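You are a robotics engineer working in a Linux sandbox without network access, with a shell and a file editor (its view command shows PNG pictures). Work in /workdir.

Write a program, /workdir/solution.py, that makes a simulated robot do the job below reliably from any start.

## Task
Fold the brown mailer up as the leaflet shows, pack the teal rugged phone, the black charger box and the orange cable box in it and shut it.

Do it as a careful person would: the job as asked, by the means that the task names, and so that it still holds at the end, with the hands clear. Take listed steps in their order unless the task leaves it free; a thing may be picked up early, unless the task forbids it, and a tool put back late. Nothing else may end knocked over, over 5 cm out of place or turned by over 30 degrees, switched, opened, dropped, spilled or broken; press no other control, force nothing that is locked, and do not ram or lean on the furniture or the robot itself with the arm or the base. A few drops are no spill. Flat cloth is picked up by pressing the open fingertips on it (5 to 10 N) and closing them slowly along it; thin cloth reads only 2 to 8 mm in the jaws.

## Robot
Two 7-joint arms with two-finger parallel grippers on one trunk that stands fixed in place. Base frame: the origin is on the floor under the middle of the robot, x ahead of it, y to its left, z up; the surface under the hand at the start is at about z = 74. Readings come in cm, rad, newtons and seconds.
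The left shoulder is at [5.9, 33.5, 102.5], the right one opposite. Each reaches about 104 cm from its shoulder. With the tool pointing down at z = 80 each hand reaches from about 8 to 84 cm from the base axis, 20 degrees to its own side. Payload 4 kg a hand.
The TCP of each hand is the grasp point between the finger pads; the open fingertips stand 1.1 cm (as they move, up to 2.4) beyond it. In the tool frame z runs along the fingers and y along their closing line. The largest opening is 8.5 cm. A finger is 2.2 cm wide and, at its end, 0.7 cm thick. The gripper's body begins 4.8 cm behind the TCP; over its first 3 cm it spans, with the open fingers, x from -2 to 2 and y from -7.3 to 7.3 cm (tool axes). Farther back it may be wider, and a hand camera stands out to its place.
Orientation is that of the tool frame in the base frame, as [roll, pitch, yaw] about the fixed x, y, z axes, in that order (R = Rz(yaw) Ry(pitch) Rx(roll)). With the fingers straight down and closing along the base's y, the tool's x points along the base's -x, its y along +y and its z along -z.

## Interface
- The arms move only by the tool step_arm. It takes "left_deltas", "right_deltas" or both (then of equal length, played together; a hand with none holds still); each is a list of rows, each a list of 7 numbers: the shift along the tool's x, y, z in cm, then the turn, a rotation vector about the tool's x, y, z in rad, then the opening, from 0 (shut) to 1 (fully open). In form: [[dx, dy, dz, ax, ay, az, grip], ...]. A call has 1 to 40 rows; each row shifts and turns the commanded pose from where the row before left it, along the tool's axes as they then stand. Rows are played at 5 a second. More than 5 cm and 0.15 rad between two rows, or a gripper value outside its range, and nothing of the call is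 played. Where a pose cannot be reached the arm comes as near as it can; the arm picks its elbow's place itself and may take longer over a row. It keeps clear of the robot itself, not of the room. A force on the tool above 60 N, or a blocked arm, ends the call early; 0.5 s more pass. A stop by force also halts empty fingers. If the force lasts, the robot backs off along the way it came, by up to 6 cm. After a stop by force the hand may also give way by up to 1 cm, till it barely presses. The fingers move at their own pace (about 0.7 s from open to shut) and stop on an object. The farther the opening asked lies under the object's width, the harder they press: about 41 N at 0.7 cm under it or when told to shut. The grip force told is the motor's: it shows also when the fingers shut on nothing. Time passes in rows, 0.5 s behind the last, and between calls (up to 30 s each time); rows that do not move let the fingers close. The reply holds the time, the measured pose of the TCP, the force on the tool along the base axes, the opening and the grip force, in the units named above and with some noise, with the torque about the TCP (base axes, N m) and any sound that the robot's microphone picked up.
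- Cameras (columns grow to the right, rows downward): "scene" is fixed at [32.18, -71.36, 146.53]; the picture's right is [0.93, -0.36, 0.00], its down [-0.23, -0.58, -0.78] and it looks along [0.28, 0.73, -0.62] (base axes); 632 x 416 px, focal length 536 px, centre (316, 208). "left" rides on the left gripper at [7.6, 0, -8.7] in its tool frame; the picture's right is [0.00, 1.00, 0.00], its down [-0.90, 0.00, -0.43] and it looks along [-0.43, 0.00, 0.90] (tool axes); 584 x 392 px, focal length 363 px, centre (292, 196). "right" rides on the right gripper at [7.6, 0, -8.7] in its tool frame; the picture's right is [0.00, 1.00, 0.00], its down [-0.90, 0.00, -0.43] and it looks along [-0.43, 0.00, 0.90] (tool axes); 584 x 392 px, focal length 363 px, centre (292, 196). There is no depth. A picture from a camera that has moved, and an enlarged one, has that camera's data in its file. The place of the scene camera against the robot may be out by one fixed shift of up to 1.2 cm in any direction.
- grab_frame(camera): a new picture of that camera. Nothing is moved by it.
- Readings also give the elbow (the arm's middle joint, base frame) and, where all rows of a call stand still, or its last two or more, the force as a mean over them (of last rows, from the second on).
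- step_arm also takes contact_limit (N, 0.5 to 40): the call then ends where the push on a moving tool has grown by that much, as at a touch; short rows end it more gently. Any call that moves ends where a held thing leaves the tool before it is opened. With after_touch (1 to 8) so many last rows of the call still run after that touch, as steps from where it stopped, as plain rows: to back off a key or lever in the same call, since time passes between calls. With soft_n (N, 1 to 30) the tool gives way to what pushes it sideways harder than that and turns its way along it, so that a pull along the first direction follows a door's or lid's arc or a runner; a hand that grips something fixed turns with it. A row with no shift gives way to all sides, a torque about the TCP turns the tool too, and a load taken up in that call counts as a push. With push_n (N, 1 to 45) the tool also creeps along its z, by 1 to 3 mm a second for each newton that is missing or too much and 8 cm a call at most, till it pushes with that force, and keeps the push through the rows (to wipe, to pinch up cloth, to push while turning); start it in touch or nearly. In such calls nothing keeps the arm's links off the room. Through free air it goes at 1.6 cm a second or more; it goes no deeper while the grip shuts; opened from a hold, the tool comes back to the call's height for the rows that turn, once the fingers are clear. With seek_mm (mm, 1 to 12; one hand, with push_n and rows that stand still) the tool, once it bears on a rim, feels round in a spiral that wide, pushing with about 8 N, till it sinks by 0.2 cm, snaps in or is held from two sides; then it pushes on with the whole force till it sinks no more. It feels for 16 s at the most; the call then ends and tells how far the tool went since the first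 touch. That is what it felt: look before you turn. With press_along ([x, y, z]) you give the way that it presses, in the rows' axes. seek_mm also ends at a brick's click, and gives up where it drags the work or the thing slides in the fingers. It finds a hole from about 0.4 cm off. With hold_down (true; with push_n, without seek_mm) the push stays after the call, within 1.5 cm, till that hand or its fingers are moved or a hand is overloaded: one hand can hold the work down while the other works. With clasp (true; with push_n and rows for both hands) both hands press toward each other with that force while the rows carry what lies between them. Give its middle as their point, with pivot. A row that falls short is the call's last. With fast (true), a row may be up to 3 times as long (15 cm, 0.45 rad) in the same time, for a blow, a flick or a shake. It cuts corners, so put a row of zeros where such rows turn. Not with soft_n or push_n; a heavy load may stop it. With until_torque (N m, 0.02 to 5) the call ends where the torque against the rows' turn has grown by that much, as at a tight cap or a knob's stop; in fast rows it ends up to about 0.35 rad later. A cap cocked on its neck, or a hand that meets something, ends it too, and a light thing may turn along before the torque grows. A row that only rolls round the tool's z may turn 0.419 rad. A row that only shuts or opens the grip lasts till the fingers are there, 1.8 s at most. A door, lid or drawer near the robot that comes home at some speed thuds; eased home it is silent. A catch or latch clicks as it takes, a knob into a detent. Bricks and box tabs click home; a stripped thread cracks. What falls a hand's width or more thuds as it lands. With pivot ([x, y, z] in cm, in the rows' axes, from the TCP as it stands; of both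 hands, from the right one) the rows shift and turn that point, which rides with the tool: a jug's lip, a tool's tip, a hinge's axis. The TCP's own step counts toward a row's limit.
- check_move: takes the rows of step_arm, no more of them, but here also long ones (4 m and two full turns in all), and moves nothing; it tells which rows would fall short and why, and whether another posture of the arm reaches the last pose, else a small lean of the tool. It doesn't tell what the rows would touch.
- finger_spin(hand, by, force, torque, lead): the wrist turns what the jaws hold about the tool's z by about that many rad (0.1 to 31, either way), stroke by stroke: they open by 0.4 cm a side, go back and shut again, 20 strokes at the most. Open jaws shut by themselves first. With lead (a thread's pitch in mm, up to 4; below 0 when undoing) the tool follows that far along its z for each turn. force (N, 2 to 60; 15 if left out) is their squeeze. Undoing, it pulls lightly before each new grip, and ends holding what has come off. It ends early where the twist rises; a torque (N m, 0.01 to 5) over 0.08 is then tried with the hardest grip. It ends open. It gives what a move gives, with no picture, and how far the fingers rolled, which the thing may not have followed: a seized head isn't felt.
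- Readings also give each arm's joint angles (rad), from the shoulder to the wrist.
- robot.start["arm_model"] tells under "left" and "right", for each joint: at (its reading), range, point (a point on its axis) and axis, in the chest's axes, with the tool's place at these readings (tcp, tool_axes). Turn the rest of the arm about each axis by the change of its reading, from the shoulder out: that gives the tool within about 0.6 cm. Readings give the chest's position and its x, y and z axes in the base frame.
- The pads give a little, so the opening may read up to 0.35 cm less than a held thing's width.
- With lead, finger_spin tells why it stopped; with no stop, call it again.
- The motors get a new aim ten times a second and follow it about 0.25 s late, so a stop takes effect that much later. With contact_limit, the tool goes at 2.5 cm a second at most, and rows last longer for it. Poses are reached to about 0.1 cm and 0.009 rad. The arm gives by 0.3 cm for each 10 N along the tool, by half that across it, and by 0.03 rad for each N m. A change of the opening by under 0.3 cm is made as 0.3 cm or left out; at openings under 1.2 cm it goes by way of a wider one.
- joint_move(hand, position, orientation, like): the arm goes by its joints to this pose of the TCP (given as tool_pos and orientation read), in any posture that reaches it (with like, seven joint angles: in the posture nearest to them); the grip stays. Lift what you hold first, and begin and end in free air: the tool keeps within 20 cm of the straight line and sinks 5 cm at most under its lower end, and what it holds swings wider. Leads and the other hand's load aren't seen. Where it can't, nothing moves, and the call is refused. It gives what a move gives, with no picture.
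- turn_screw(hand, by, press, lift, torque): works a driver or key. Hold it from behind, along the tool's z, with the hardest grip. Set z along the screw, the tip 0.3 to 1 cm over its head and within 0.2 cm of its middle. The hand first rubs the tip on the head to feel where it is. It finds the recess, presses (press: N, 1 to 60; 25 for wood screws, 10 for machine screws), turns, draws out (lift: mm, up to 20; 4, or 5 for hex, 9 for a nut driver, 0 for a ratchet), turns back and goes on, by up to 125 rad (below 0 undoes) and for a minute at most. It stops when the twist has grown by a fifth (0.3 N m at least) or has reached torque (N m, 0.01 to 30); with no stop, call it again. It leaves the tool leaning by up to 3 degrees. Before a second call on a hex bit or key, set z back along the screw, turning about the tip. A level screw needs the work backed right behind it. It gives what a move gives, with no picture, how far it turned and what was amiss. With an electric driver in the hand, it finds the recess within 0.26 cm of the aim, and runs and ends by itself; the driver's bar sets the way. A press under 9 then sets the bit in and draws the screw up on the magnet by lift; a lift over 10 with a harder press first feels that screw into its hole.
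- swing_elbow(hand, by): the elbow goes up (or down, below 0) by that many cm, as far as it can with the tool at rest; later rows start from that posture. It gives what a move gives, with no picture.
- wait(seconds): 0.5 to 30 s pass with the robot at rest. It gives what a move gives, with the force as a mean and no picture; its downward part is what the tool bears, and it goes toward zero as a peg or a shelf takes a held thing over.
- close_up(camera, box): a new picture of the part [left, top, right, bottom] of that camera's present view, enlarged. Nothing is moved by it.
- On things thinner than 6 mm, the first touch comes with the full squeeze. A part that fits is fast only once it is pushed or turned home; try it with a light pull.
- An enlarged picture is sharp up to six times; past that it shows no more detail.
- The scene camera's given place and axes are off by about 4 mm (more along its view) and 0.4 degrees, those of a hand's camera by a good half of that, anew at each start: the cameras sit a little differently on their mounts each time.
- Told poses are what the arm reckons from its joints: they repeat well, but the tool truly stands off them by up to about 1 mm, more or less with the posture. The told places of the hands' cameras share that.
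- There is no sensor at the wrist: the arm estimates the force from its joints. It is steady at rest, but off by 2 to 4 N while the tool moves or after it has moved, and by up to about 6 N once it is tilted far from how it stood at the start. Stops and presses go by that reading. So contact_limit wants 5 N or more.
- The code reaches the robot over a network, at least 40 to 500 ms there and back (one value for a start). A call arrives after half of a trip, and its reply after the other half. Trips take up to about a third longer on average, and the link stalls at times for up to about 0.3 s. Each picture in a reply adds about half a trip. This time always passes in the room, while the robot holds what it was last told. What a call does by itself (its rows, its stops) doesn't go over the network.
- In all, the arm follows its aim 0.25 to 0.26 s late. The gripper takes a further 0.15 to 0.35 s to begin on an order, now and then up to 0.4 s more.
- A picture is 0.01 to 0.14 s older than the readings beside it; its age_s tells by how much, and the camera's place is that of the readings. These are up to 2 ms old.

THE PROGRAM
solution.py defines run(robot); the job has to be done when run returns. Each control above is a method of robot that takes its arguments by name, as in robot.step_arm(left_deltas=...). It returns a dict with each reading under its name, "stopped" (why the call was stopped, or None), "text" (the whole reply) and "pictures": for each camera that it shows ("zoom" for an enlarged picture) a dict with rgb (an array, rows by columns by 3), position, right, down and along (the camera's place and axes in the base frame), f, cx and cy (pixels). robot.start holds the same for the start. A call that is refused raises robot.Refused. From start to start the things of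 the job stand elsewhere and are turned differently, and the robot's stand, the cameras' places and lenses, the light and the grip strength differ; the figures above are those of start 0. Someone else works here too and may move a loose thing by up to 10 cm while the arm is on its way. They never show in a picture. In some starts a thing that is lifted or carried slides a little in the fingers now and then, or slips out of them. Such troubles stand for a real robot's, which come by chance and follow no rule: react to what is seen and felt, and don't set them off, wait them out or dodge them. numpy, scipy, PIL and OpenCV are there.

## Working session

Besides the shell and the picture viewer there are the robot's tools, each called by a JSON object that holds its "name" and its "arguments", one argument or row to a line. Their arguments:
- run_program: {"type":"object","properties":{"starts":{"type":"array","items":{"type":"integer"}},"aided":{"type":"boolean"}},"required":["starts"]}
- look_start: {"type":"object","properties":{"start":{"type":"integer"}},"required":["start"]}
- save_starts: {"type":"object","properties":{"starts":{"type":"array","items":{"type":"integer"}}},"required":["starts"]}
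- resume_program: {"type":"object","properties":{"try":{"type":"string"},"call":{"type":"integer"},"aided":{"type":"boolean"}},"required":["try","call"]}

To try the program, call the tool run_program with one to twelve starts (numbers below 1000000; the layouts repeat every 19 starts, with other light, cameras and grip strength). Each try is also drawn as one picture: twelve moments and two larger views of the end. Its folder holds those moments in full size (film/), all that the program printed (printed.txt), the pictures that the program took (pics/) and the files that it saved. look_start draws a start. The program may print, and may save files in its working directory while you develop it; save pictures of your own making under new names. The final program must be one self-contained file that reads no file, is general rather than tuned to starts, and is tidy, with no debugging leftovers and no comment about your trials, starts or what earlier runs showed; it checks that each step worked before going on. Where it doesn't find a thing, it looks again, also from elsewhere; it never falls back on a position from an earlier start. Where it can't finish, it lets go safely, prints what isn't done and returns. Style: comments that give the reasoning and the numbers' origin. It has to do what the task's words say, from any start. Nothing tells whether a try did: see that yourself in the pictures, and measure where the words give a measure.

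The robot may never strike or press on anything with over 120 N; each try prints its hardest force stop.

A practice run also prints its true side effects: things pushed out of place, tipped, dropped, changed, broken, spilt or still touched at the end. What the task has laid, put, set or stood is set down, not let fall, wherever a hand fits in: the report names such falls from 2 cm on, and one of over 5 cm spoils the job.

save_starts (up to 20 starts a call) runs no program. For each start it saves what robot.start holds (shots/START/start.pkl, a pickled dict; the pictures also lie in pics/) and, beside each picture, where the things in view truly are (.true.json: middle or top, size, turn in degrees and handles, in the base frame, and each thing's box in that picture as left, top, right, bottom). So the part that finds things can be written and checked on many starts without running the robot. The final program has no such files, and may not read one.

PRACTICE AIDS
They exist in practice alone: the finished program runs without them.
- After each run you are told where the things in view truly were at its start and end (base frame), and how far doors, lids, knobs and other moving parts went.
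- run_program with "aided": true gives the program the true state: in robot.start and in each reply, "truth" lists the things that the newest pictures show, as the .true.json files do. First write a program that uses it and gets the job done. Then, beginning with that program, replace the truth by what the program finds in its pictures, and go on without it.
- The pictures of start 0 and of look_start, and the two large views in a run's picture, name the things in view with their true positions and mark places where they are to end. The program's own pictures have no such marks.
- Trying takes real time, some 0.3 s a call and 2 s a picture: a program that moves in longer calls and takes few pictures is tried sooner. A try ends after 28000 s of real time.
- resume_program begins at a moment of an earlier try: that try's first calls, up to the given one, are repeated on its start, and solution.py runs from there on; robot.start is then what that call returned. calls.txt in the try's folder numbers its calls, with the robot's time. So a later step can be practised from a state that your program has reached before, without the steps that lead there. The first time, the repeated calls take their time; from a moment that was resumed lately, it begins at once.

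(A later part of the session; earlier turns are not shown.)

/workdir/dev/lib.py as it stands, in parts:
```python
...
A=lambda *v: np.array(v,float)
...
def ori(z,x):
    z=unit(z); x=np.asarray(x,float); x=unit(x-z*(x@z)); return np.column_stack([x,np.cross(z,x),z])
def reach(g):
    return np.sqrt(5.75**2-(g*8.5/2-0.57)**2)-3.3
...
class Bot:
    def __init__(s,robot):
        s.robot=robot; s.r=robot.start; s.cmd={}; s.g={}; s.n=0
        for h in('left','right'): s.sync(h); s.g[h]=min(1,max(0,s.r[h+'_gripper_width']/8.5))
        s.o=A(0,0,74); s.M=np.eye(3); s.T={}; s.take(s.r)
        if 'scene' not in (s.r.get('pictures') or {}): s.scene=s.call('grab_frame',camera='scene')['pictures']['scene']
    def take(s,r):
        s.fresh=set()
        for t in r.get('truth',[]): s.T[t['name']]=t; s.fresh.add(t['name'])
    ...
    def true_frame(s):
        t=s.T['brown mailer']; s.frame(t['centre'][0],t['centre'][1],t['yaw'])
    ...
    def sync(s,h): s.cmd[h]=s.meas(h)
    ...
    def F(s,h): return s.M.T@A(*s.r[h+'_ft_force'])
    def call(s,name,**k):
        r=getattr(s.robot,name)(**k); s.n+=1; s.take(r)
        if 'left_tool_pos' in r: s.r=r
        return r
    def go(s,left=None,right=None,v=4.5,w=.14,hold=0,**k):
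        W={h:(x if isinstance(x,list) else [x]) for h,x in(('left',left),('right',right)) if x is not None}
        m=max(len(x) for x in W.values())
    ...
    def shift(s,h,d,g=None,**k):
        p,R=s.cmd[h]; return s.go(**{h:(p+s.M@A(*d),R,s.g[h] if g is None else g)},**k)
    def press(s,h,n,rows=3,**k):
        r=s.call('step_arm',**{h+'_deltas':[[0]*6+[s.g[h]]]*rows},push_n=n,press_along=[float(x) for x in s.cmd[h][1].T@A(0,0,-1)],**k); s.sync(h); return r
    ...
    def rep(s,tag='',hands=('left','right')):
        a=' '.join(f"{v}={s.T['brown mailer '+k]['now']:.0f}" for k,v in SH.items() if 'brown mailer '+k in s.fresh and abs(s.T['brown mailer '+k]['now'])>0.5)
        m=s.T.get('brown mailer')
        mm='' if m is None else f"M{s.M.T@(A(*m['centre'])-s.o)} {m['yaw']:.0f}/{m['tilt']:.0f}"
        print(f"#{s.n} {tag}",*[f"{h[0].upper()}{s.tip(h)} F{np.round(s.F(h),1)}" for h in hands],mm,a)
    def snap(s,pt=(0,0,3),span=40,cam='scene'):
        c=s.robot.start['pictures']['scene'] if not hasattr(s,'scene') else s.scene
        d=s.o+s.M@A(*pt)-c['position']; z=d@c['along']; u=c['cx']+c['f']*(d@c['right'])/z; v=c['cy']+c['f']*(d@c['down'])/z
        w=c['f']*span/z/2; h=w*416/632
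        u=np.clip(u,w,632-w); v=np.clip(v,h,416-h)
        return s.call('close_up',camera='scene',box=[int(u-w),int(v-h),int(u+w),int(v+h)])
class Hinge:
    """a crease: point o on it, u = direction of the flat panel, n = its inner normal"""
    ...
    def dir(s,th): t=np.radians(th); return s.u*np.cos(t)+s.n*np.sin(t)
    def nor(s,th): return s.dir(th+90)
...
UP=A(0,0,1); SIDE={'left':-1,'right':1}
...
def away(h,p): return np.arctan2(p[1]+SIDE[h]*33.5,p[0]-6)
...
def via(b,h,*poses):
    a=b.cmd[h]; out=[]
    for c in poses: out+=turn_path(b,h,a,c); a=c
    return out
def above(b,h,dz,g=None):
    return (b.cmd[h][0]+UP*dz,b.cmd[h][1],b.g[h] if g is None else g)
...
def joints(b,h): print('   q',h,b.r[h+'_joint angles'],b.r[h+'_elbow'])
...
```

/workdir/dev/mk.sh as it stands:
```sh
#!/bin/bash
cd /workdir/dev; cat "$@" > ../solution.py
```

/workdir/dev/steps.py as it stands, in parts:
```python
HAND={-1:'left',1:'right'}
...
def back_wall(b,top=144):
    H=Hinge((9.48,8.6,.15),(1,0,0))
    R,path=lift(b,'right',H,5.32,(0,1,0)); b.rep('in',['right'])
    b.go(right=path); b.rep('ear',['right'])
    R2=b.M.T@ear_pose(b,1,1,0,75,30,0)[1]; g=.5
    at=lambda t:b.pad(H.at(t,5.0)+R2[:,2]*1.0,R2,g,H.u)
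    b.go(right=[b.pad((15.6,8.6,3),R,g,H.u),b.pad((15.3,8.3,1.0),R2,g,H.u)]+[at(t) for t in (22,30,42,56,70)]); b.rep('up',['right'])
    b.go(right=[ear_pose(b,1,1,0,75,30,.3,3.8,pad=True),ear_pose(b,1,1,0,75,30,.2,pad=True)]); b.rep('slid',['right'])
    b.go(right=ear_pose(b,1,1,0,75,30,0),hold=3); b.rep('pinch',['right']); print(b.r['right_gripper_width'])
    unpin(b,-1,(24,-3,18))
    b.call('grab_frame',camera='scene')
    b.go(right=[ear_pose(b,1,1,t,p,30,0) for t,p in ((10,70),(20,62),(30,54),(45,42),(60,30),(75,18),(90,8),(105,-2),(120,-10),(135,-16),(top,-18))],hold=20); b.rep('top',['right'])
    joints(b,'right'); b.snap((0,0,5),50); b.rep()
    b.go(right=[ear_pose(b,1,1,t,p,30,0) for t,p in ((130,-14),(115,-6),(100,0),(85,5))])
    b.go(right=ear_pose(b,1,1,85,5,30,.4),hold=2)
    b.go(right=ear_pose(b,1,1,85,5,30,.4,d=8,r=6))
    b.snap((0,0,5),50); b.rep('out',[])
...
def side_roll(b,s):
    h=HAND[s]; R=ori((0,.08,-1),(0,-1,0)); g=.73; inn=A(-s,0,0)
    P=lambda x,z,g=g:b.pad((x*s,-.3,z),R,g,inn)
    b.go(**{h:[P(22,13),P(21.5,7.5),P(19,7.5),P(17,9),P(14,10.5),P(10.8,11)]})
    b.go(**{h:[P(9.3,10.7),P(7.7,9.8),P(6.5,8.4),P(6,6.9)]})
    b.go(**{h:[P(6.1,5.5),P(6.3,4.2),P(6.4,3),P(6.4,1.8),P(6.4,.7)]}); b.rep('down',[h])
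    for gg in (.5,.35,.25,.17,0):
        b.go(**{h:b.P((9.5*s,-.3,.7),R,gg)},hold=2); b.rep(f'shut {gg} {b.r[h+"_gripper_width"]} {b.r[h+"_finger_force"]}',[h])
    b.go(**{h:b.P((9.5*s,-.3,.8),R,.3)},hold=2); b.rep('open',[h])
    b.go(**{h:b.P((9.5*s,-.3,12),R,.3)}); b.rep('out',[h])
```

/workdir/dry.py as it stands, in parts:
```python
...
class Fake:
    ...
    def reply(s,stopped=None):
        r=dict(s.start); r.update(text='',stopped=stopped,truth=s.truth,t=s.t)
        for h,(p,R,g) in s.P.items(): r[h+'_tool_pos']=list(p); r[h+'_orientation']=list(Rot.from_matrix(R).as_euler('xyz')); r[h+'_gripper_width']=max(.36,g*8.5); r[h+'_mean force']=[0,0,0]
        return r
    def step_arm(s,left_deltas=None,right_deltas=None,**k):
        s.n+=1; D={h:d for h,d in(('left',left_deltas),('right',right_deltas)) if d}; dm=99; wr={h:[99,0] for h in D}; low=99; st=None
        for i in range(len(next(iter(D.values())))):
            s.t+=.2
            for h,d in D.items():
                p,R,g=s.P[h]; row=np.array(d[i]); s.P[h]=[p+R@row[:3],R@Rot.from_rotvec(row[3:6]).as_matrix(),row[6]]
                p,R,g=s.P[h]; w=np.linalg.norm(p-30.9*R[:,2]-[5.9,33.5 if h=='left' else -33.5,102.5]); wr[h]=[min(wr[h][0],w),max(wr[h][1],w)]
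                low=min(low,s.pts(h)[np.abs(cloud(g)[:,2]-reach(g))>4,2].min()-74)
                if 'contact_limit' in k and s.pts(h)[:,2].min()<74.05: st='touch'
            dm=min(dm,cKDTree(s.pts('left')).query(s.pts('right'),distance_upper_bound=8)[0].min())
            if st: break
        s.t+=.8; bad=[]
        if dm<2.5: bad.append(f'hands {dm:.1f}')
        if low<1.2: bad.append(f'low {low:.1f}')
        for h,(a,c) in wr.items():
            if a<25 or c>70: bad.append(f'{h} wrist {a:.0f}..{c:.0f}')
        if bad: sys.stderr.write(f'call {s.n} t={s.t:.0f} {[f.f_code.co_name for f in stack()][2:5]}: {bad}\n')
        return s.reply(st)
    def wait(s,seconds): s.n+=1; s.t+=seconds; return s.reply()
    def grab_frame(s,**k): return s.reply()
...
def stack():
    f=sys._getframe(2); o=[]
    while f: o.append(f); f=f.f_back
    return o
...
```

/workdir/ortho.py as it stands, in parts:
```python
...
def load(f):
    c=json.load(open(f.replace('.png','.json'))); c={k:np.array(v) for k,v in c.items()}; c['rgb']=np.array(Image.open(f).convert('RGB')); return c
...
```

View /tmp/m.png

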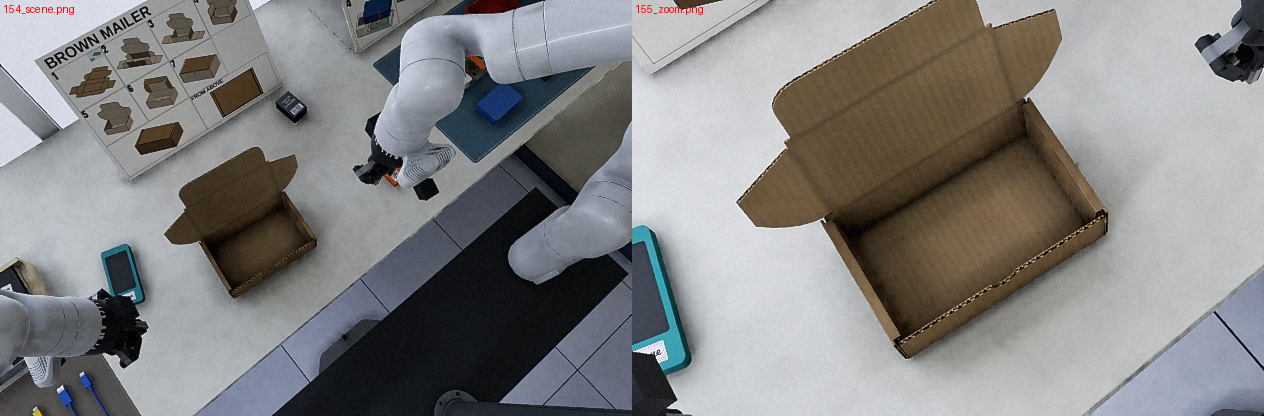

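```bash
cd /workdir; cat >> dev/steps.py <<'E'
def seat(b,s):
    h=HAND[s]; R=ori((0,.05,-1),(0,-1,0))
    b.go(**{h:via(b,h,b.P((9.45*s,-.5,12),R),b.P((9.45*s,-.5,7.6),R))})
    b.shift(h,(0,0,-1.6),v=.25,contact_limit=6); b.rep('touch',[h])
    for n in (12,20,30):
        r=b.press(h,n); b.rep(f"{n} {r.get('heard')}",[h])
    b.go(**{h:[b.P((9.45*s,-.5,10),R),b.P((22*s,-5,16),R)]}); b.sync(h)
def pack(b,h,name,to,cam):
    t=b.T[name]; w,l,H=t['size']; c=A(*t['centre']); a=np.radians(t['yaw']+90); x=A(np.cos(a),np.sin(a),0)
    aw=away(h,c); x=x*np.sign(x@A(np.cos(aw),np.sin(aw),0))
    R=ori(-UP,x); g=min(1,(w+2)/8.5); gw=w/8.5; dz=max(H-1.1,.6)
    at=lambda z,g:(A(c[0],c[1],74+z+reach(gw)),R,g)
    b.go(**{h:via(b,h,at(14,g),at(dz,g))}); b.go(**{h:at(dz,(w-1)/8.5)},hold=4); print(name,b.r[h+'_gripper_width'],b.r[h+'_finger_force'])
    g=b.g[h]; R2=ori(-UP,cam); F0=b.F(h)
    b.go(**{h:at(dz+3,g)},hold=4); print('weight',F0,b.F(h))
    put=lambda z,g=g:(b.P((to[0],to[1],z+dz),R2,gw)[0],b.M@R2,g)
    b.go(**{h:via(b,h,at(dz+8.5,g),put(8.5),put(to[2]+.8))}); b.rep('in',[h])
    b.shift(h,(0,0,-1.4),v=.2,contact_limit=6); b.rep('down',[h])
    b.shift(h,(0,0,.1),g=(w+.6)/8.5,hold=4); b.shift(h,(0,0,11),v=2); b.rep('up',[h])
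    b.shift(h,(22*SIDE[h],-4,3)); b.call('grab_frame',camera='scene'); t=b.T[name]; print(b.M.T@(A(*t['centre'])-b.o),t['yaw'],t['tilt'])
def lid(b):
    B=b.T['brown mailer back wall']['now']; L=b.T['brown mailer lid']['now']
    return Hinge(Hinge((0,5.91,.15),(0,1,0)).at(B,6.3,0),(0,1,0)),B+L
def wing(b,s,top=150,hold=15):
    h=HAND[s]; o=HAND[-s]; H,a=lid(b); u=H.dir(a); n=H.nor(a)
    R=ori(-u+A(.15*s,0,0),(-s,0,0)); at=lambda r,g:b.P(H.at(a,r,0)+A(-1*s,0,0),R,g)
    b.go(**{o:via(b,o,b.P((-20*s,0,27),R,.7),at(20,.7))+[at(10.3,.7)]}); b.go(**{o:at(10.3,0)},hold=4); b.rep(f'hold {b.r[o+"_gripper_width"]}',[o])
    W=Hinge(H.at(a,7,0)+A(8.7*s,0,0),(s,0,0),n); R=ori((-s,.1,-.7),(0,0,1))
    P=lambda t,r=4.:b.P(W.at(t,r,.15)-W.nor(t)*.75*abs(W.nor(t)@R[:,1]),R)
    b.go(**{h:via(b,h,b.P(W.at(-25,12)+A(0,0,4),R))+[P(t) for t in (-35,0,20,40,60,80,100,120,135,top)]},hold=hold); b.rep('top',[h,o]); b.snap((0,0,10),50); joints(b,h)
    b.go(**{h:[P(t) for t in (135,115,95)]+[b.P(W.at(95,4)+A(14*s,0,3),R)]})
    b.go(**{o:at(10.3,.4)},hold=2); b.go(**{o:[at(20,.4),b.P((-20*s,0,27),b.M.T@b.cmd[o][1],.4)]}); b.snap((0,0,10),50); b.rep('wing',[])
E
cat > dev/e9.py <<'E'
def run(robot):
    b=Bot(robot); b.call('grab_frame',camera='scene'); b.true_frame()
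    seat(b,1); b.call('grab_frame',camera='scene'); b.true_frame()
    b.T.update({'teal rugged phone':dict(centre=[56.2, 34.4, 74.8],size=[5.8, 12.8, 1.6],yaw=-107),'black charger box':dict(centre=[65.7, -16.9, 75.3],size=[4.2, 6.2, 2.6],yaw=-84),'orange cable box':dict(centre=[37.8, -25.9, 74.9],size=[4.0, 7.5, 1.8],yaw=179)})
    pack(b,'left','teal rugged phone',(0,0,.3),(-1,0,0)); b.true_frame()
    pack(b,'right','black charger box',(-3.2,0,1.9),(0,-1,0)); b.true_frame()
    pack(b,'right','orange cable box',(3.2,0,1.9),(0,-1,0)); b.true_frame()
    b.snap((0,0,10),50); b.rep('packed',[])
    wing(b,1); b.true_frame(); wing(b,-1)
E
python - <<'E'
s=open('/workdir/dev/lib.py').read()
s=s.replace("""if 'brown mailer '+k in s.fresh and abs""","""if v not in s.mute and 'brown mailer '+k in s.fresh and abs""").replace("s.robot=robot;","s.robot=robot; s.mute=[];")
open('/workdir/dev/lib.py','w').write(s)
E
sed -i "s/^    seat(b,1)/    b.mute='Li Lt Lo Ro F Lfe Lbe Rfe Rbe'.split(); seat(b,1)/" dev/e9.py; dev/mk.sh lib.py steps.py e9.py
```

```text
(no output)
```

{"name": "resume_program", "arguments": {
  "try": "026_start16",
  "call": 122,
  "aided": true
}}

```text
start 16: the program ran to its end; ended at 447 s after 56 calls; force stops 1, the hardest at 69 N; side effects: post cable was dropped, not set down; orange cable box was let fall 5 cm into its place; picture: runs/027_start16/film.png
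truly, at the start (base frame, cm): brown mailer middle [41.4, 8.6, 74.1], turned -98.0 degrees; teal rugged phone middle [56.2, 34.4, 74.8], turned -107.0 degrees; brown mailer inside top [41.8, 8.5, 74.3], turned -98.0 degrees; black charger box middle [65.7, -16.9, 75.3], turned -84.0 degrees; orange cable box middle [37.8, -25.9, 74.9], turned 179.0 degrees; brown mailer left back ear middle [51.9, 19.4, 74.1], turned to 0.0 degrees (shut 90.0, open 0.0); brown mailer left wall top middle [43.6, 24.9, 74.1], turned to 0.0 degrees (shut 90.0, open 0.0); brown mailer left outer wall middle [43.1, 21.4, 74.1], turned to -0.0 degrees (shut 90.0, open 0.0); brown mailer left inner wall middle [44.1, 28.3, 74.1], turned to 0.0 degrees (shut 90.0, open 0.0); brown mailer left lid wing middle [60.7, 17.1, 74.1], turned to 0.0 degrees (shut 90.0, open 0.0); brown mailer back wall middle [50.4, 7.4, 74.1], turned to -0.0 degrees (shut 90.0, open 0.0); brown mailer left front ear middle [34.2, 21.8, 74.1], turned to -0.0 degrees (shut 90.0, open 0.0); brown mailer right back ear middle [48.7, -4.6, 74.1], turned to -0.0 degrees (shut 90.0, open 0.0); brown mailer right inner wall middle [38.8, -11.2, 74.1], turned to 0.0 degrees (shut 90.0, open 0.0); brown mailer right lid wing middle [57.8, -4.8, 74.1], turned to 0.0 degrees (shut 90.0, open 0.0); brown mailer right wall top middle [39.2, -7.8, 74.1], turned to 0.0 degrees (shut 90.0, open 0.0)
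truly, at the end (base frame, cm): brown mailer middle [24.6, -2.0, 80.0], turned -129.0 degrees; teal rugged phone middle [43.1, 8.8, 74.8], turned -6.0 degrees; brown mailer inside top [24.7, -2.1, 79.6], turned -129.0 degrees; black charger box middle [65.3, -18.0, 75.3], turned -88.0 degrees; orange cable box middle [29.5, -10.3, 75.5], turned 81.0 degrees; brown mailer front wall middle [26.8, -3.8, 86.0], turned to 91.0 degrees (shut 90.0, open 0.0); brown mailer left front ear middle [32.8, 3.6, 83.4], turned to 89.5 degrees (shut 90.0, open 0.0); brown mailer right front ear middle [20.7, -11.1, 83.4], turned to 89.5 degrees (shut 90.0, open 0.0); brown mailer left wall top middle [35.5, 1.4, 80.3], turned to 89.8 degrees (shut 90.0, open 0.0); brown mailer left inner wall middle [32.8, 3.1, 80.2], turned to 89.6 degrees (shut 90.0, open 0.0); brown mailer right wall top middle [23.4, -13.3, 80.3], turned to 92.6 degrees (shut 90.0, open 0.0); brown mailer right inner wall middle [21.2, -11.0, 80.1], turned to 86.8 degrees (shut 90.0, open 0.0); brown mailer left outer wall middle [33.3, 3.6, 80.2], turned to 89.6 degrees (shut 90.0, open 0.0); brown mailer right outer wall middle [20.7, -11.6, 80.1], turned to 89.6 degrees (shut 90.0, open 0.0); brown mailer back wall middle [27.2, -4.1, 74.3], turned to 90.8 degrees (shut 90.0, open 0.0); brown mailer right back ear middle [20.9, -11.3, 76.9], turned to 89.5 degrees (shut 90.0, open 0.0)
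truly, parts that move: brown mailer left back ear turns from 90 (shut) to 0 (open) degrees: 0 at the start, 0 to 89.5 on the way, 89.5 at the end; brown mailer left wall top turns from 90 (shut) to 0 (open) degrees: 0 at the start, 0 to 91.1 on the way, 89.8 at the end; brown mailer left outer wall turns from 90 (shut) to 0 (open) degrees: -0 at the start, -0 to 89.6 on the way, 89.6 at the end; brown mailer left inner wall turns from 90 (shut) to 0 (open) degrees: 0 at the start, 0 to 89.6 on the way, 89.6 at the end; brown mailer left lid wing turns from 90 (shut) to 0 (open) degrees: 0 at the start, 0 to 9.2 on the way, 7.8 at the end; brown mailer back wall turns from 90 (shut) to 0 (open) degrees: -0 at the start, -0 to 91.2 on the way, 90.8 at the end; brown mailer left front ear turns from 90 (shut) to 0 (open) degrees: -0 at the start, -0 to 89.5 on the way, 89.5 at the end; brown mailer right back ear turns from 90 (shut) to 0 (open) degrees: -0 at the start, -0 to 90 on the way, 89.5 at the end
01 13.88] F[-0.4  1.1 -2. ] M[-1.05 -7.02  6.1 ] -100/83 Ri=87 Rt=93 B=90 lid=-8
[ 1.05 30.11  1.3 ] -88.0 0
orange cable box 3.92 33.9
weight [-0.32 -1.07  1.1 ] [-1.37 -1.46 -1.2 ]
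   NOTE 31 ['stopped in row 35 (right hand): the force on the tool passed its limit at 69 N (the readings are from after the stop); the commanded pose is now the m']
#31 in R[2.83 0.11 7.66] F[ 0.4 -0.1  0.9] M[-4.55 -5.88  6.  ] -130/88 Ri=87 Rt=93 B=91 lid=-5 Rw=1
#32 down R[2.79 0.19 6.27] F[0.2 0.6 1.1] M[-4.55 -5.88  6.  ] -130/88 Ri=87 Rt=93 B=91 lid=-5 Rw=1
#34 up R[ 2.92  0.25 17.52] F[1.3 0.  0.3] M[-4.65 -5.9   6.  ] -129/88 Ri=87 Rt=93 lid=-4
[2.68 0.37 1.5 ] 81.0 1
#37 packed M[0. 0. 6.] -129/88 Ri=87 Rw=1
#39 hold 0.0 L[-0.94  6.43 16.83] F[ 0.9 -0.9  1.4] M[0. 0. 6.] -129/88 Ri=87 B=91 lid=-4
   NOTE 40 ['right hand out of reach, approached as far as the arm can: row 9 (row 9: joint 4 at its end (1 is at the shoulder); short by 0.4 cm and 0.07 rad)']
#41 top R[22.83 14.68 19.18] F[ 0.2 -0.2 -1.2] L[-0.94  6.43 16.82] F[ 1.  -0.7  1. ] M[0. 0. 6.] -129/88 Ri=87 B=91 lid=-4
   q right [-2.068, 0.756, -2.456, 2.532, 0.4, 0.92, 1.573] [-9.11, -57.32, 133.4]
#46 wing M[0. 0. 6.] -129/88 B=91 lid=-4 Lw=8
   NOTE 47 ['right hand out of reach, approached as far as the arm can: row 15 (row 15: joint 3, 7 at its end (1 is at the shoulder); short by 0.4 cm and 0.07 rad)']
   NOTE 48 ['right hand out of reach, approached as far as the arm can: row 2 (row 2: joint 3, 7 at its end (1 is at the shoulder); short by 0.4 cm and 0.07 rad)']
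#49 hold 0.0 R[ 1.04  6.36 16.74] F[-1.2 -0.2 -1.6] M[0. 0. 6.] -129/88 B=91 lid=-4
   NOTE 50 ['left hand out of reach, approached as far as the arm can: row 28 (row 28: joint 6, 7 at its end (1 is at the shoulder); short by 0.4 cm and 0.07 rad)']
#51 top L[-12.37   9.88  16.38] F[ 2.4 -2.5  1.8] R[ 1.06  6.38 16.74] F[-0.1  0.3  0. ] M[0. 0. 6.] -129/88 B=91 Lw=8
   q left [-0.138, 1.677, -2.253, 1.712, -1.826, -1.775, 2.99] [47.3, 40.39, 98.51]
   NOTE 53 ['left hand out of reach, approached as far as the arm can: row 7 (row 7: joint 6, 7 at its end (1 is at the shoulder); short by 1.9 cm and 0.0 rad)']
   NOTE 54 ['right hand out of reach, approached as far as the arm can: row 7 (row 7: the arm would meet the other arm; short by 0.3 cm and 0.14 rad)']
   NOTE 55 ['right hand out of reach, approached as far as the arm can: row 1 (row 1: the arm would meet the other arm; short by 2.7 cm and 0.087 rad)']
#56 wing M[0. 0. 6.] -129/88 Ri=87 B=91
```

```bash
cd /workdir; head -22 runs/027_start16/printed.txt | cut -c1-200
```

```text
   NOTE 4 ['heard: click, click']
#4 touch R[ 9.45 -0.55  6.61] F[-0.1  0.5  0.4] M[0.  0.  0.1] -96/0 Ri=99 Rt=81 B=89 lid=-8
#5 12 None R[ 9.31 -0.52  6.54] F[ 0.9 -2.5 12.8] M[0.  0.  0.1] -96/0 Ri=96 Rt=83 B=89 lid=-8
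#6 20 None R[ 9.29 -0.5   6.48] F[ 2.5 -4.  19.1] M[0.  0.  0.1] -96/0 Ri=90 Rt=90 B=89 lid=-8
#7 30 None R[ 9.27 -0.49  6.43] F[ 4.6 -4.8 30.6] M[0.  0.  0.1] -96/0 Ri=86 Rt=94 B=89 lid=-8
teal rugged phone 5.8 39.8
weight [ 0.93 -0.2   0.1 ] [ 1.51 -1.95 -1.1 ]
#13 in L[ 0.13 -0.03  2.08] F[1.8 0.5 8. ] M[19.73 -4.97  0.1 ] -103/0 Rt=93 B=90 lid=-6 Lw=5
#14 down L[0.25 0.05 0.75] F[ 3.7 -0.   8.6] M[19.73 -4.97  0.1 ] -103/0 Rt=93 B=90 lid=-6 Lw=5
#16 up L[ 0.02 -0.06 11.57] F[-0.5 -1.4 -0.2] M[19.73 -4.97  0.1 ] -103/0 Ri=86 Rt=93 B=90 lid=-6 Lw=5
[ 0.21 -0.08  0.8 ] -6.0 0
black charger box 3.28 2.1
weight [-1.12 -0.05 14.  ] [-2.84 -0.14  0.9 ]
#22 in R[-3.26 -0.02  4.01] F[-2.3 -0.2 -0.5] M[-1.05 -7.02  5.9 ] -101/80 Ri=87 Rt=93 B=90 lid=-8 Lw=8
#23 down R[-3.22  0.03  2.62] F[-1.9 -1.1  0.3] M[-1.24 -7.06  5.9 ] -101/80 Ri=87 Rt=93 B=90 lid=-8 Lw=9
#25 up R[-3.13  0.01 13.88] F[-0.4  1.1 -2. ] M[-1.05 -7.02  6.1 ] -100/83 Ri=87 Rt=93 B=90 lid=-8
[ 1.05 30.11  1.3 ] -88.0 0
orange cable box 3.92 33.9
weight [-0.32 -1.07  1.1 ] [-1.37 -1.46 -1.2 ]
   NOTE 31 ['stopped in row 35 (right hand): the force on the tool passed its limit at 69 N (the readings are from after the stop); the commanded pose is now the m']
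#31 in R[2.83 0.11 7.66] F[ 0.4 -0.1  0.9] M[-4.55 -5.88  6.  ] -130/88 Ri=87 Rt=93 B=91 lid=-5 Rw=1
#32 down R[2.79 0.19 6.27] F[0.2 0.6 1.1] M[-4.55 -5.88  6.  ] -130/88 Ri=87 Rt=93 B=91 lid=-5 Rw=1
```

View /workdir/runs/027_start16/film.png

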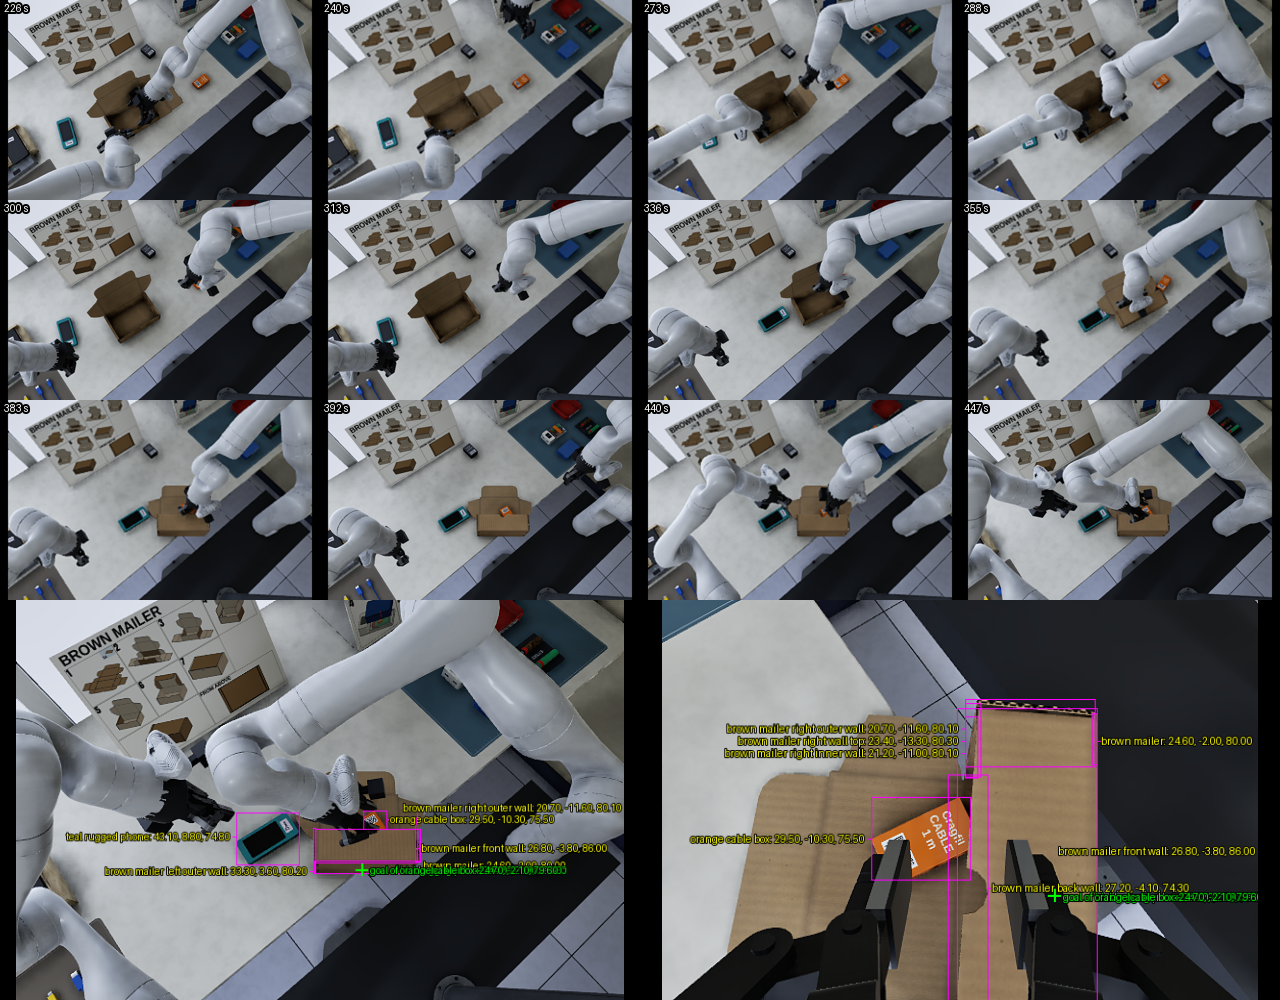

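```bash
cd /workdir; sed -n 122,150p runs/027_start16/calls.txt | tr '\n' ';'
cat > dev/kin.py <<'E'
class Arm:
    def __init__(s,start,h):
        m=start['arm_model'][h]; C=A(*start['chest axes']).T; c=A(*start['chest position'])
        s.q0=A(*m['at']); s.lo,s.hi=A(*m['range']).T
        s.pt=A(*m['point'])@C.T+c; s.ax=A(*m['axis'])@C.T; s.ax/=np.linalg.norm(s.ax,axis=1)[:,None]
        s.p=C@A(*m['tcp'])+c; s.R=Rot.from_matrix(C@A(*m['tool_axes']).T).as_matrix(); s.side=1 if h=='left' else -1
    def fk(s,q):
        turns=Rot.from_rotvec(s.ax*(q-s.q0)[:,None]).as_matrix(); R=np.eye(3); t=np.zeros(3); pts=[]; axs=[]
        for T,p,a in zip(turns,s.pt,s.ax):
            pts.append(R@p+t); axs.append(R@a); t=t+R@(p-T@p); R=R@T
        return R@s.p+t,R@s.R,A(*pts),A(*axs)
    def ik(s,q,pose,pull=None,n=30):
        q=A(*q)
        for i in range(n):
            p,R,pts,axs=s.fk(q); e=np.r_[(pose[0]-p)/30,Rot.from_matrix(pose[1]@R.T).as_rotvec()]
            if np.linalg.norm(e)<1e-3 and (pull is None or i>n-8): break
            J=np.vstack([np.cross(axs,p-pts).T/30,axs.T]); Ji=J.T@np.linalg.inv(J@J.T+1e-3*np.eye(6)); d=Ji@e
            if pull is not None and i<n-8: d+=(np.eye(7)-Ji@J)@((pull-q)*A(1,1,1,1,1,1,0))*.5
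            q=np.clip(q+d*min(1,.4/max(1e-9,abs(d).max())),s.lo,s.hi)
        return q,np.linalg.norm(e)
E
python - <<'E'
s=open('/workdir/dev/lib.py').read()
s=s.replace("""        r=getattr(s.robot,name)(**k); s.n+=1; s.take(r)
""","""        r=getattr(s.robot,name)(**k); s.n+=1; s.take(r)
        if name in('step_arm','joint_move'):
            import json; open('log.jsonl','a').write(json.dumps([name,k,{x:r[x] for x in r if x.endswith(('joint angles','tool_pos','orientation','stopped'))}])+'\\n')
""")
open('/workdir/dev/lib.py','w').write(s)
s=open('/workdir/dev/steps.py').read()
s=s.replace("dz=max(H-1.1,.6)","dz=max(H-1.1,.8)")
s=s.replace("""    put=lambda z,g=g:(b.P((to[0],to[1],z+dz),R2,gw)[0],b.M@R2,g)
    b.go(**{h:via(b,h,at(dz+8.5,g),put(8.5),put(to[2]+.8))}); b.rep('in',[h])""","""    put=lambda z,d=(0,0):(b.P((to[0]+d[0],to[1]+d[1],z+dz),R2,gw)[0],b.M@R2,g)
    b.go(**{h:via(b,h,at(dz+8.5,g),put(8.5,(23*SIDE[h]-to[0],-5)),put(8.5,(0,-4)),put(7,(0,-1.5)),put(3.5),put(to[2]+.8))}); b.rep('in',[h])""")
s=s.replace("b.shift(h,(0,0,11),v=2); b.rep('up',[h])\n    b.shift(h,(22*SIDE[h],-4,3));","b.shift(h,(0,0,5),v=2); b.shift(h,(0,-1.5,3)); b.shift(h,(0,-4,2)); b.rep('up',[h])\n    b.shift(h,(24*SIDE[h],0,1));")
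s=s.replace("""    t=b.T[name]; w,l,H""","""    b.call('grab_frame',camera='scene'); t=b.T[name]; print(name in b.fresh,t['centre'],t['yaw']); w,l,H""")
open('/workdir/dev/steps.py','w').write(s)
E
cat > dev/e9.py <<'E'
def run(robot):
    b=Bot(robot); b.call('grab_frame',camera='scene'); b.true_frame()
    b.mute='Li Lt Lo Ro F Lfe Lbe Rfe Rbe Ri Rt'.split()
    for k,v in {'teal rugged phone':dict(centre=[56.2, 34.4, 74.8],size=[5.8, 12.8, 1.6],yaw=-107),'black charger box':dict(centre=[65.7, -16.9, 75.3],size=[4.2, 6.2, 2.6],yaw=-84),'orange cable box':dict(centre=[37.8, -25.9, 74.9],size=[4.0, 7.5, 1.8],yaw=179)}.items(): b.T.setdefault(k,v)
    pack(b,'left','teal rugged phone',(0,-.2,.3),(-1,0,0)); b.true_frame()
    pack(b,'right','black charger box',(-3.2,0,1.9),(0,-1,0)); b.true_frame()
    pack(b,'right','orange cable box',(3.2,0,1.9),(0,-1,0)); b.true_frame()
    b.snap((0,0,10),50); b.rep('packed',[])
E
dev/mk.sh lib.py steps.py e9.py
```

```text
122 298.3 s close_up;123 298.9 s grab_frame;124 299.5 s grab_frame;125 302.4 s step_arm;126 304.9 s step_arm;127 306.4 s step_arm;128 308.0 s step_arm;129 309.5 s step_arm;130 312.2 s step_arm;131 312.6 s grab_frame;132 317.4 s step_arm;133 319.9 s step_arm;134 322.0 s step_arm;135 326.4 s step_arm;136 328.8 s step_arm;137 330.7 s step_arm;138 333.0 s step_arm;139 335.9 s step_arm;140 336.3 s grab_frame;141 342.5 s step_arm;142 344.9 s step_arm;143 346.9 s step_arm;144 352.9 s step_arm;145 355.2 s step_arm;146 357.1 s step_arm;147 360.2 s step_arm;148 362.5 s step_arm;149 362.9 s grab_frame;150 370.8 s step_arm;
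```

{"name": "resume_program", "arguments": {
  "try": "027_start16",
  "call": 131,
  "aided": true
}}

```text
start 16: the program ran to its end; ended at 398 s after 38 calls; force stops 0; side effects: none; picture: runs/028_start16/film.png
truly, at the start (base frame, cm): brown mailer middle [41.4, 8.6, 74.1], turned -98.0 degrees; teal rugged phone middle [56.2, 34.4, 74.8], turned -107.0 degrees; brown mailer inside top [41.8, 8.5, 74.3], turned -98.0 degrees; black charger box middle [65.7, -16.9, 75.3], turned -84.0 degrees; orange cable box middle [37.8, -25.9, 74.9], turned 179.0 degrees; brown mailer left back ear middle [51.9, 19.4, 74.1], turned to 0.0 degrees (shut 90.0, open 0.0); brown mailer left wall top middle [43.6, 24.9, 74.1], turned to 0.0 degrees (shut 90.0, open 0.0); brown mailer left outer wall middle [43.1, 21.4, 74.1], turned to -0.0 degrees (shut 90.0, open 0.0); brown mailer left inner wall middle [44.1, 28.3, 74.1], turned to 0.0 degrees (shut 90.0, open 0.0); brown mailer left lid wing middle [60.7, 17.1, 74.1], turned to 0.0 degrees (shut 90.0, open 0.0); brown mailer back wall middle [50.4, 7.4, 74.1], turned to -0.0 degrees (shut 90.0, open 0.0); brown mailer left front ear middle [34.2, 21.8, 74.1], turned to -0.0 degrees (shut 90.0, open 0.0); brown mailer right back ear middle [48.7, -4.6, 74.1], turned to -0.0 degrees (shut 90.0, open 0.0); brown mailer right inner wall middle [38.8, -11.2, 74.1], turned to 0.0 degrees (shut 90.0, open 0.0); brown mailer right lid wing middle [57.8, -4.8, 74.1], turned to 0.0 degrees (shut 90.0, open 0.0); brown mailer right wall top middle [39.2, -7.8, 74.1], turned to 0.0 degrees (shut 90.0, open 0.0)
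truly, at the end (base frame, cm): brown mailer middle [43.5, 8.9, 74.1], turned -96.0 degrees; teal rugged phone middle [43.2, 9.0, 75.1], turned -6.0 degrees; brown mailer inside top [43.9, 8.9, 74.3], turned -96.0 degrees; black charger box middle [43.7, 12.1, 77.2], turned 84.0 degrees; orange cable box middle [43.2, 5.7, 76.8], turned -96.0 degrees; brown mailer left wall top middle [44.5, 18.4, 80.4], turned to 90.6 degrees (shut 90.0, open 0.0); brown mailer left lid wing middle [51.2, 19.2, 86.2], turned to 7.6 degrees (shut 90.0, open 0.0); brown mailer left outer wall middle [44.5, 18.7, 77.3], turned to 89.6 degrees (shut 90.0, open 0.0); brown mailer left inner wall middle [44.5, 18.0, 77.3], turned to 88.8 degrees (shut 90.0, open 0.0); brown mailer right lid wing middle [49.2, -2.8, 86.2], turned to 0.0 degrees (shut 90.0, open 0.0); brown mailer right wall top middle [42.5, -0.6, 80.4], turned to 92.9 degrees (shut 90.0, open 0.0); brown mailer right outer wall middle [42.4, -0.9, 77.3], turned to 89.6 degrees (shut 90.0, open 0.0); blue narrow plug middle [43.2, 50.3, 74.4], turned -90.0 degrees; brown mailer right inner wall middle [42.5, -0.2, 77.3], turned to 86.4 degrees (shut 90.0, open 0.0); blue usb cable middle [35.1, 52.5, 74.2]; blue wide plug middle [43.2, 54.7, 74.4], turned -90.0 degrees
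truly, parts that move: brown mailer left back ear turns from 90 (shut) to 0 (open) degrees: 0 at the start, 0 to 0 on the way, 0 at the end; brown mailer left wall top turns from 90 (shut) to 0 (open) degrees: 0 at the start, 0 to 91 on the way, 90.6 at the end; brown mailer left outer wall turns from 90 (shut) to 0 (open) degrees: -0 at the start, -0 to 89.6 on the way, 89.6 at the end; brown mailer left inner wall turns from 90 (shut) to 0 (open) degrees: 0 at the start, 0 to 88.8 on the way, 88.8 at the end; brown mailer left lid wing turns from 90 (shut) to 0 (open) degrees: 0 at the start, 0 to 7.6 on the way, 7.6 at the end; brown mailer back wall turns from 90 (shut) to 0 (open) degrees: -0 at the start, -0 to 89.2 on the way, 89.2 at the end; brown mailer left front ear turns from 90 (shut) to 0 (open) degrees: -0 at the start, -0 to -0 on the way, -0 at the end; brown mailer right back ear turns from 90 (shut) to 0 (open) degrees: -0 at the start, -0 to -0 on the way, -0 at the end
True [56.2, 34.4, 74.8] -107.0
teal rugged phone 5.8 39.7
weight [ 0.56 -0.54  0.6 ] [ 0.26 -0.58 -1.1 ]
#6 in L[ 0.03 -0.29  1.97] F[ 1.2 -0.6 -1.7] M[0.  0.  0.1] -96/0 B=89 lid=-8 Lw=8
#7 down L[ 0.01 -0.26  1.9 ] F[ 1.5 -1.2  0.4] M[0.  0.  0.1] -96/0 B=89 lid=-8 Lw=8
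#11 up L[ 0.03 -5.85 12.13] F[-0.4 -1.8  0.2] M[-0.03  0.3   0.1 ] -96/0 B=89 lid=-8
[-0.1  -0.01  1.1 ] -6.0 0
True [65.7, -16.9, 75.3] -84.0
black charger box 4.19 38.4
weight [-0.77  1.63  1.6 ] [-1.06  0.49 -1.  ]
#18 in R[-3.18 -0.14  4.27] F[-1.5  0.5 -0.9] M[0.  0.  0.1] -96/0 B=89 lid=-8 Lw=8
#19 down R[-3.16 -0.1   3.46] F[-0.7  1.7  1.1] M[0.  0.  0.1] -96/0 B=89 lid=-8 Lw=8
#23 up R[-3.12 -5.62 13.62] F[-2.1  0.4  0.3] M[0.  0.  0.1] -96/0 B=89 lid=-8 Lw=8
[-3.2  -0.14  3.2 ] 84.0 0
True [37.8, -25.9, 74.9] 179.0
orange cable box 3.92 34.9
weight [-1.06  1.5   1.8 ] [-1.16  0.48  0.7 ]
#30 in R[3.23 0.06 3.41] F[0.  2.5 0.9] M[0.  0.  0.1] -96/0 B=89 lid=-8
#31 down R[3.23 0.08 2.59] F[0.  0.6 2. ] M[0.  0.  0.1] -96/0 B=89 lid=-8
#35 up R[ 3.21 -5.43 12.7 ] F[-0.5  1.2 -0.7] M[0.  0.  0.1] -96/0 B=89 lid=-8
[3.21 0.04 2.8 ] -96.0 0
#38 packed M[0.  0.  0.1] -96/0 Lw=8
```

```bash
cd /workdir; ls runs/028_start16; cat > /tmp/t.py <<'E'
import json,pickle
exec(open('dev/lib.py').read()); exec(open('dev/kin.py').read())
st=pickle.load(open('shots/16/start.pkl','rb')); arms={h:Arm(st,h) for h in('left','right')}
L=[json.loads(l) for l in open('runs/028_start16/log.jsonl')]
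for a,c in zip(L,L[1:]):
    for h in arms:
        rows=c[1].get(h+'_deltas')
        if not rows or len(rows)<8 or c[2]['stopped']: continue
        q=A(*a[2][h+'_joint angles']); p,R,_,_=arms[h].fk(q)
        for r in rows:
            p=p+R@A(*r[:3]); R=R@Rot.from_rotvec(r[3:6]).as_matrix(); q,e=arms[h].ik(q,(p,R))
        qt=A(*c[2][h+'_joint angles'])
        print(h[0],len(rows),qt,q-qt,arms[h].fk(qt)[0]-c[2][h+'_tool_pos'])
E
python /tmp/t.py
```

```text
calls.txt
film
film.png
log.jsonl
pics
printed.txt
solution.py
l 24 [-0.12  1.19 -1.32  1.84 -1.88 -1.24  0.06] [ 0.   -0.01  0.01  0.   -0.01  0.01  0.  ] [ 0.08 -0.01  0.04]
r 25 [ 0.37  1.    0.24  1.15 -0.23  1.02 -0.01] [ 0.01  0.    0.02 -0.   -0.02  0.    0.01] [-0.07 -0.06 -0.06]
r 32 [ 0.65  0.94 -0.45  1.26  0.42  1.03  1.88] [-0.01  0.   -0.01 -0.    0.    0.01  0.  ] [-0.01  0.05  0.04]
r 14 [ 0.13  0.58 -0.12  2.24  0.2   0.33  1.15] [ 0.01  0.    0.01  0.01 -0.02 -0.01  0.02] [0.04 0.02 0.04]
r 21 [ 0.53  0.87 -0.48  1.49  0.47  0.9   1.88] [-0.01  0.01 -0.03  0.    0.02  0.01 -0.02] [-0.03 -0.02  0.04]
```

```bash
cd /workdir
python - <<'E'
s=open('dry.py').read()
s=s.replace("def reach(g)","exec(open('dev/lib.py').read()); exec(open('dev/kin.py').read())\ndef reach(g)",1)
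s=s.replace("""        s.P={h:""","""        s.arm={h:Arm(s.start,h) for h in('left','right')}; s.q={h:s.arm[h].q0.copy() for h in s.arm}
        s.truth+=[dict(name='brown mailer back wall',now=89),dict(name='brown mailer lid',now=-8)]
        s.P={h:""")
s=s.replace("r[h+'_mean force']=[0,0,0]","r[h+'_mean force']=[0,0,0]; r[h+'_joint angles']=list(np.round(s.q[h],2))")
s=s.replace("low=99; st=None","low=99; st=None; err=0; mar={h:(9,0) for h in D}; am=99; jump=0")
s=s.replace("                low=min(","""                q,e=s.arm[h].ik(s.q[h],(p,R)); jump=max(jump,abs(q-s.q[h]).max()); s.q[h]=q; err=max(err,e); m=np.minimum(q-s.arm[h].lo,s.arm[h].hi-q); mar[h]=min(mar[h],(m.min(),m.argmin()+1))
                low=min(""")
s=s.replace("            if st: break","            am=min(am,s.gap())\n            if st: break")
s=s.replace("""        for h,(a,c) in wr.items():
            if a<25 or c>70: bad.append(f'{h} wrist {a:.0f}..{c:.0f}')""","""        if err>3e-3: bad.append(f'SHORT {err:.3f}')
        if am<12: bad.append(f'arms {am:.1f}')
        if jump>.6: bad.append(f'jump {jump:.1f}')
        for h,(a,c) in mar.items():
            if a<.1: bad.append(f'{h} j{c} {a:.2f}')""")
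s=s.replace("    def wait(","""    def gap(s):
        P=[]
        for h in s.arm:
            p,R,pts,_=s.arm[h].fk(s.q[h]); k=[pts[1],pts[3],pts[5],p-R[:,2]*14]; P.append(np.vstack([np.linspace(a,c,12) for a,c in zip(k,k[1:])]))
        return cKDTree(P[0]).query(P[1])[0].min()
    def joint_move(s,hand,position,orientation,like):
        s.n+=1; s.t+=3; h=hand; R=Rot.from_euler('xyz',orientation).as_matrix(); q,e=s.arm[h].ik(like,(A(*position),R)); q0=s.q[h]; p0=s.P[h][0]; dev=0; sink=0; am=99; xm=0
        for t in np.linspace(0,1,21):
            s.q[h]=q0+t*(q-q0); p=s.arm[h].fk(s.q[h])[0]; dev=max(dev,np.linalg.norm(p-np.linspace(p0,position,30),axis=1).min()); sink=max(sink,min(p0[2],position[2])-p[2]); am=min(am,s.gap())
        s.P[h][:2]=A(*position),R
        if dev>8 or sink>2 or am<12 or e>3e-3: sys.stderr.write(f'call {s.n} joint_move {h} {[f.f_code.co_name for f in stack()][1:4]} dev {dev:.0f} sink {sink:.0f} arms {am:.0f} from {q0}\\n')
        return s.reply()
    def wait(""")
open('dry.py','w').write(s)
s=open('dev/lib.py').read()
s=s[:s.index('NORMAL=')]+'''PARK=A(-0.75,0.62,-0.85,1.6,0.5,1.15,0.2)
def park(b,h):
    p,R,_,_=Arm(b.robot.start,h).fk(PARK)
    b.call('joint_move',hand=h,position=[float(x) for x in p],orientation=[float(x) for x in Rot.from_matrix(R).as_euler('xyz')],like=[float(x) for x in PARK]); b.sync(h)
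    q=A(*b.r[h+'_joint angles'])
    if abs(q-PARK).max()>.05: print('PARK',q)
'''
open('dev/lib.py','w').write(s)
s=open('dev/steps.py').read()
s=s.replace("R=ori((-s,.1,-.7),(0,0,1))","R=ori((-s,.1,-.7),(s,0,0))").replace("b.P((-20*s,0,27),R,.7),at(20,.7))","b.P((-18*s,4,28),R,.7),at(20,.7))")
s=s.replace("""b.P((-20*s,0,27),b.M.T@b.cmd[o][1],.4)]});""","""b.P((-18*s,4,28),b.M.T@b.cmd[o][1],.4)]}); park(b,h); park(b,o);""").replace("A(14*s,0,3),R)]})","A(17*s,0,8),R)]})")
open('dev/steps.py','w').write(s)
E
cat > dev/e9.py <<'E'
def run(robot):
    b=Bot(robot); b.call('grab_frame',camera='scene'); b.true_frame()
    b.mute='Li Lt Lo Ro F Lfe Lbe Rfe Rbe Ri Rt'.split()
    b.T.setdefault('brown mailer back wall',dict(now=89)); b.T.setdefault('brown mailer lid',dict(now=-8))
    b.go(left=above(b,'left',12),right=above(b,'right',12))
    park(b,'left'); park(b,'right'); print(b.r['left_tool_pos'],b.r['left_orientation'],b.r['left_elbow'],b.r['right_tool_pos'])
    wing(b,1); b.true_frame(); wing(b,-1,135,0)
E
dev/mk.sh lib.py kin.py steps.py e9.py; python dry.py 43.5 8.9 -96; python dry.py 50 0 -90; python - <<'E'
import pickle
exec(open('dev/lib.py').read()); exec(open('dev/kin.py').read())
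st=pickle.load(open('shots/16/start.pkl','rb'))
for h in('left','right'):
    p,R,pts,_=Arm(st,h).fk(PARK); print(p,R[:,2],R[:,0],pts[3])
E
```

```text
time 73 calls 20
time 73 calls 20
[51.17 43.26 93.54] [ 0.  0. -1.] [ 0.91 -0.4   0.  ] [ 23.08  49.96 137.01]
[ 51.17 -43.24  93.54] [ 0. -0. -1.] [0.91 0.4  0.  ] [ 23.08 -49.94 137.02]call 9 t=34 ['wing', 'run', '<module>']: ['SHORT 0.610', 'left j4 0.00']
call 12 joint_move left ['park', 'wing', 'run'] dev 6 sink 4 arms 43 from [1.16 0.68 0.75 1.54 0.48 1.4  0.97]
call 17 t=65 ['wing', 'run', '<module>']: ['SHORT 2.574', 'jump 1.3', 'right j4 0.00']
call 18 t=67 ['wing', 'run', '<module>']: ['SHORT 1.936', 'jump 1.2', 'right j4 0.00']
call 20 joint_move right ['park', 'wing', 'run'] dev 10 sink 9 arms 26 from [ 1.3   1.37  1.88  0.87 -0.55  2.04  1.5 ]
call 9 t=34 ['wing', 'run', '<module>']: ['SHORT 1.875', 'jump 1.0', 'left j4 0.00']
call 10 t=36 ['wing', 'run', '<module>']: ['SHORT 1.411', 'jump 0.8', 'left j4 0.00']
call 12 joint_move left ['park', 'wing', 'run'] dev 15 sink 12 arms 34 from [ 1.16  1.49  2.16  1.03 -0.76  1.92  1.83]
call 17 t=65 ['wing', 'run', '<module>']: ['SHORT 1.872', 'jump 1.0', 'right j4 0.00']
call 18 t=67 ['wing', 'run', '<module>']: ['SHORT 1.414', 'jump 0.8', 'right j4 0.00']
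call 20 joint_move right ['park', 'wing', 'run'] dev 15 sink 12 arms 34 from [ 1.15  1.49  2.16  1.03 -0.76  1.92  1.83]
```

```bash
cd /workdir; python - <<'E'
import pickle
exec(open('dev/lib.py').read()); exec(open('dev/kin.py').read())
st=pickle.load(open('shots/16/start.pkl','rb'))
a=Arm(st,'left')
for pull in ([-0.75,0.62,-0.85,1.6,0.5,1.15,0.2],[-1.,0.7,-1.3,1.6,0.8,1.3,0.2]):
    q,e=a.ik(pull,(A(45,40,99),ori(-UP,(1,.5,0))),pull=A(*pull)); print(q,e,a.fk(q)[2][3])
E
python - <<'E'
s=open('/workdir/dev/steps.py').read()
s=s.replace("""R=ori(-u+A(.15*s,0,0),(-s,0,0)); at=lambda r,g:b.P(H.at(a,r,0)+A(-1*s,0,0),R,g)""","""R=R0=ori(-u+A(.15*s,0,0),(-s,0,0)); at=lambda r,g:b.P(H.at(a,r,0)+A(-1*s,0,0),R0,g)""")
open('/workdir/dev/steps.py','w').write(s)
E
```

```text
[-0.85  0.41 -0.94  1.71  0.36  1.2  -0.64] 1.8087106289996128e-06 [ 16.25  45.89 141.22]
[-1.03  0.66 -1.4   1.71  0.66  1.36 -0.96] 6.311716312278495e-07 [ 18.14  55.1  136.2 ]
```

```bash
cd /workdir; sed -i 's/^PARK=.*/PARK=A(-0.9,0.5,-1.13,1.71,0.48,1.26,0.2)/' dev/lib.py; dev/mk.sh lib.py kin.py steps.py e9.py; python dry.py 43.5 8.9 -96; python dry.py 50 0 -90; tail -1 runs/028_start16/calls.txt
```

```text
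time 65 calls 20
time 65 calls 20
169 397.0 s close_up
```

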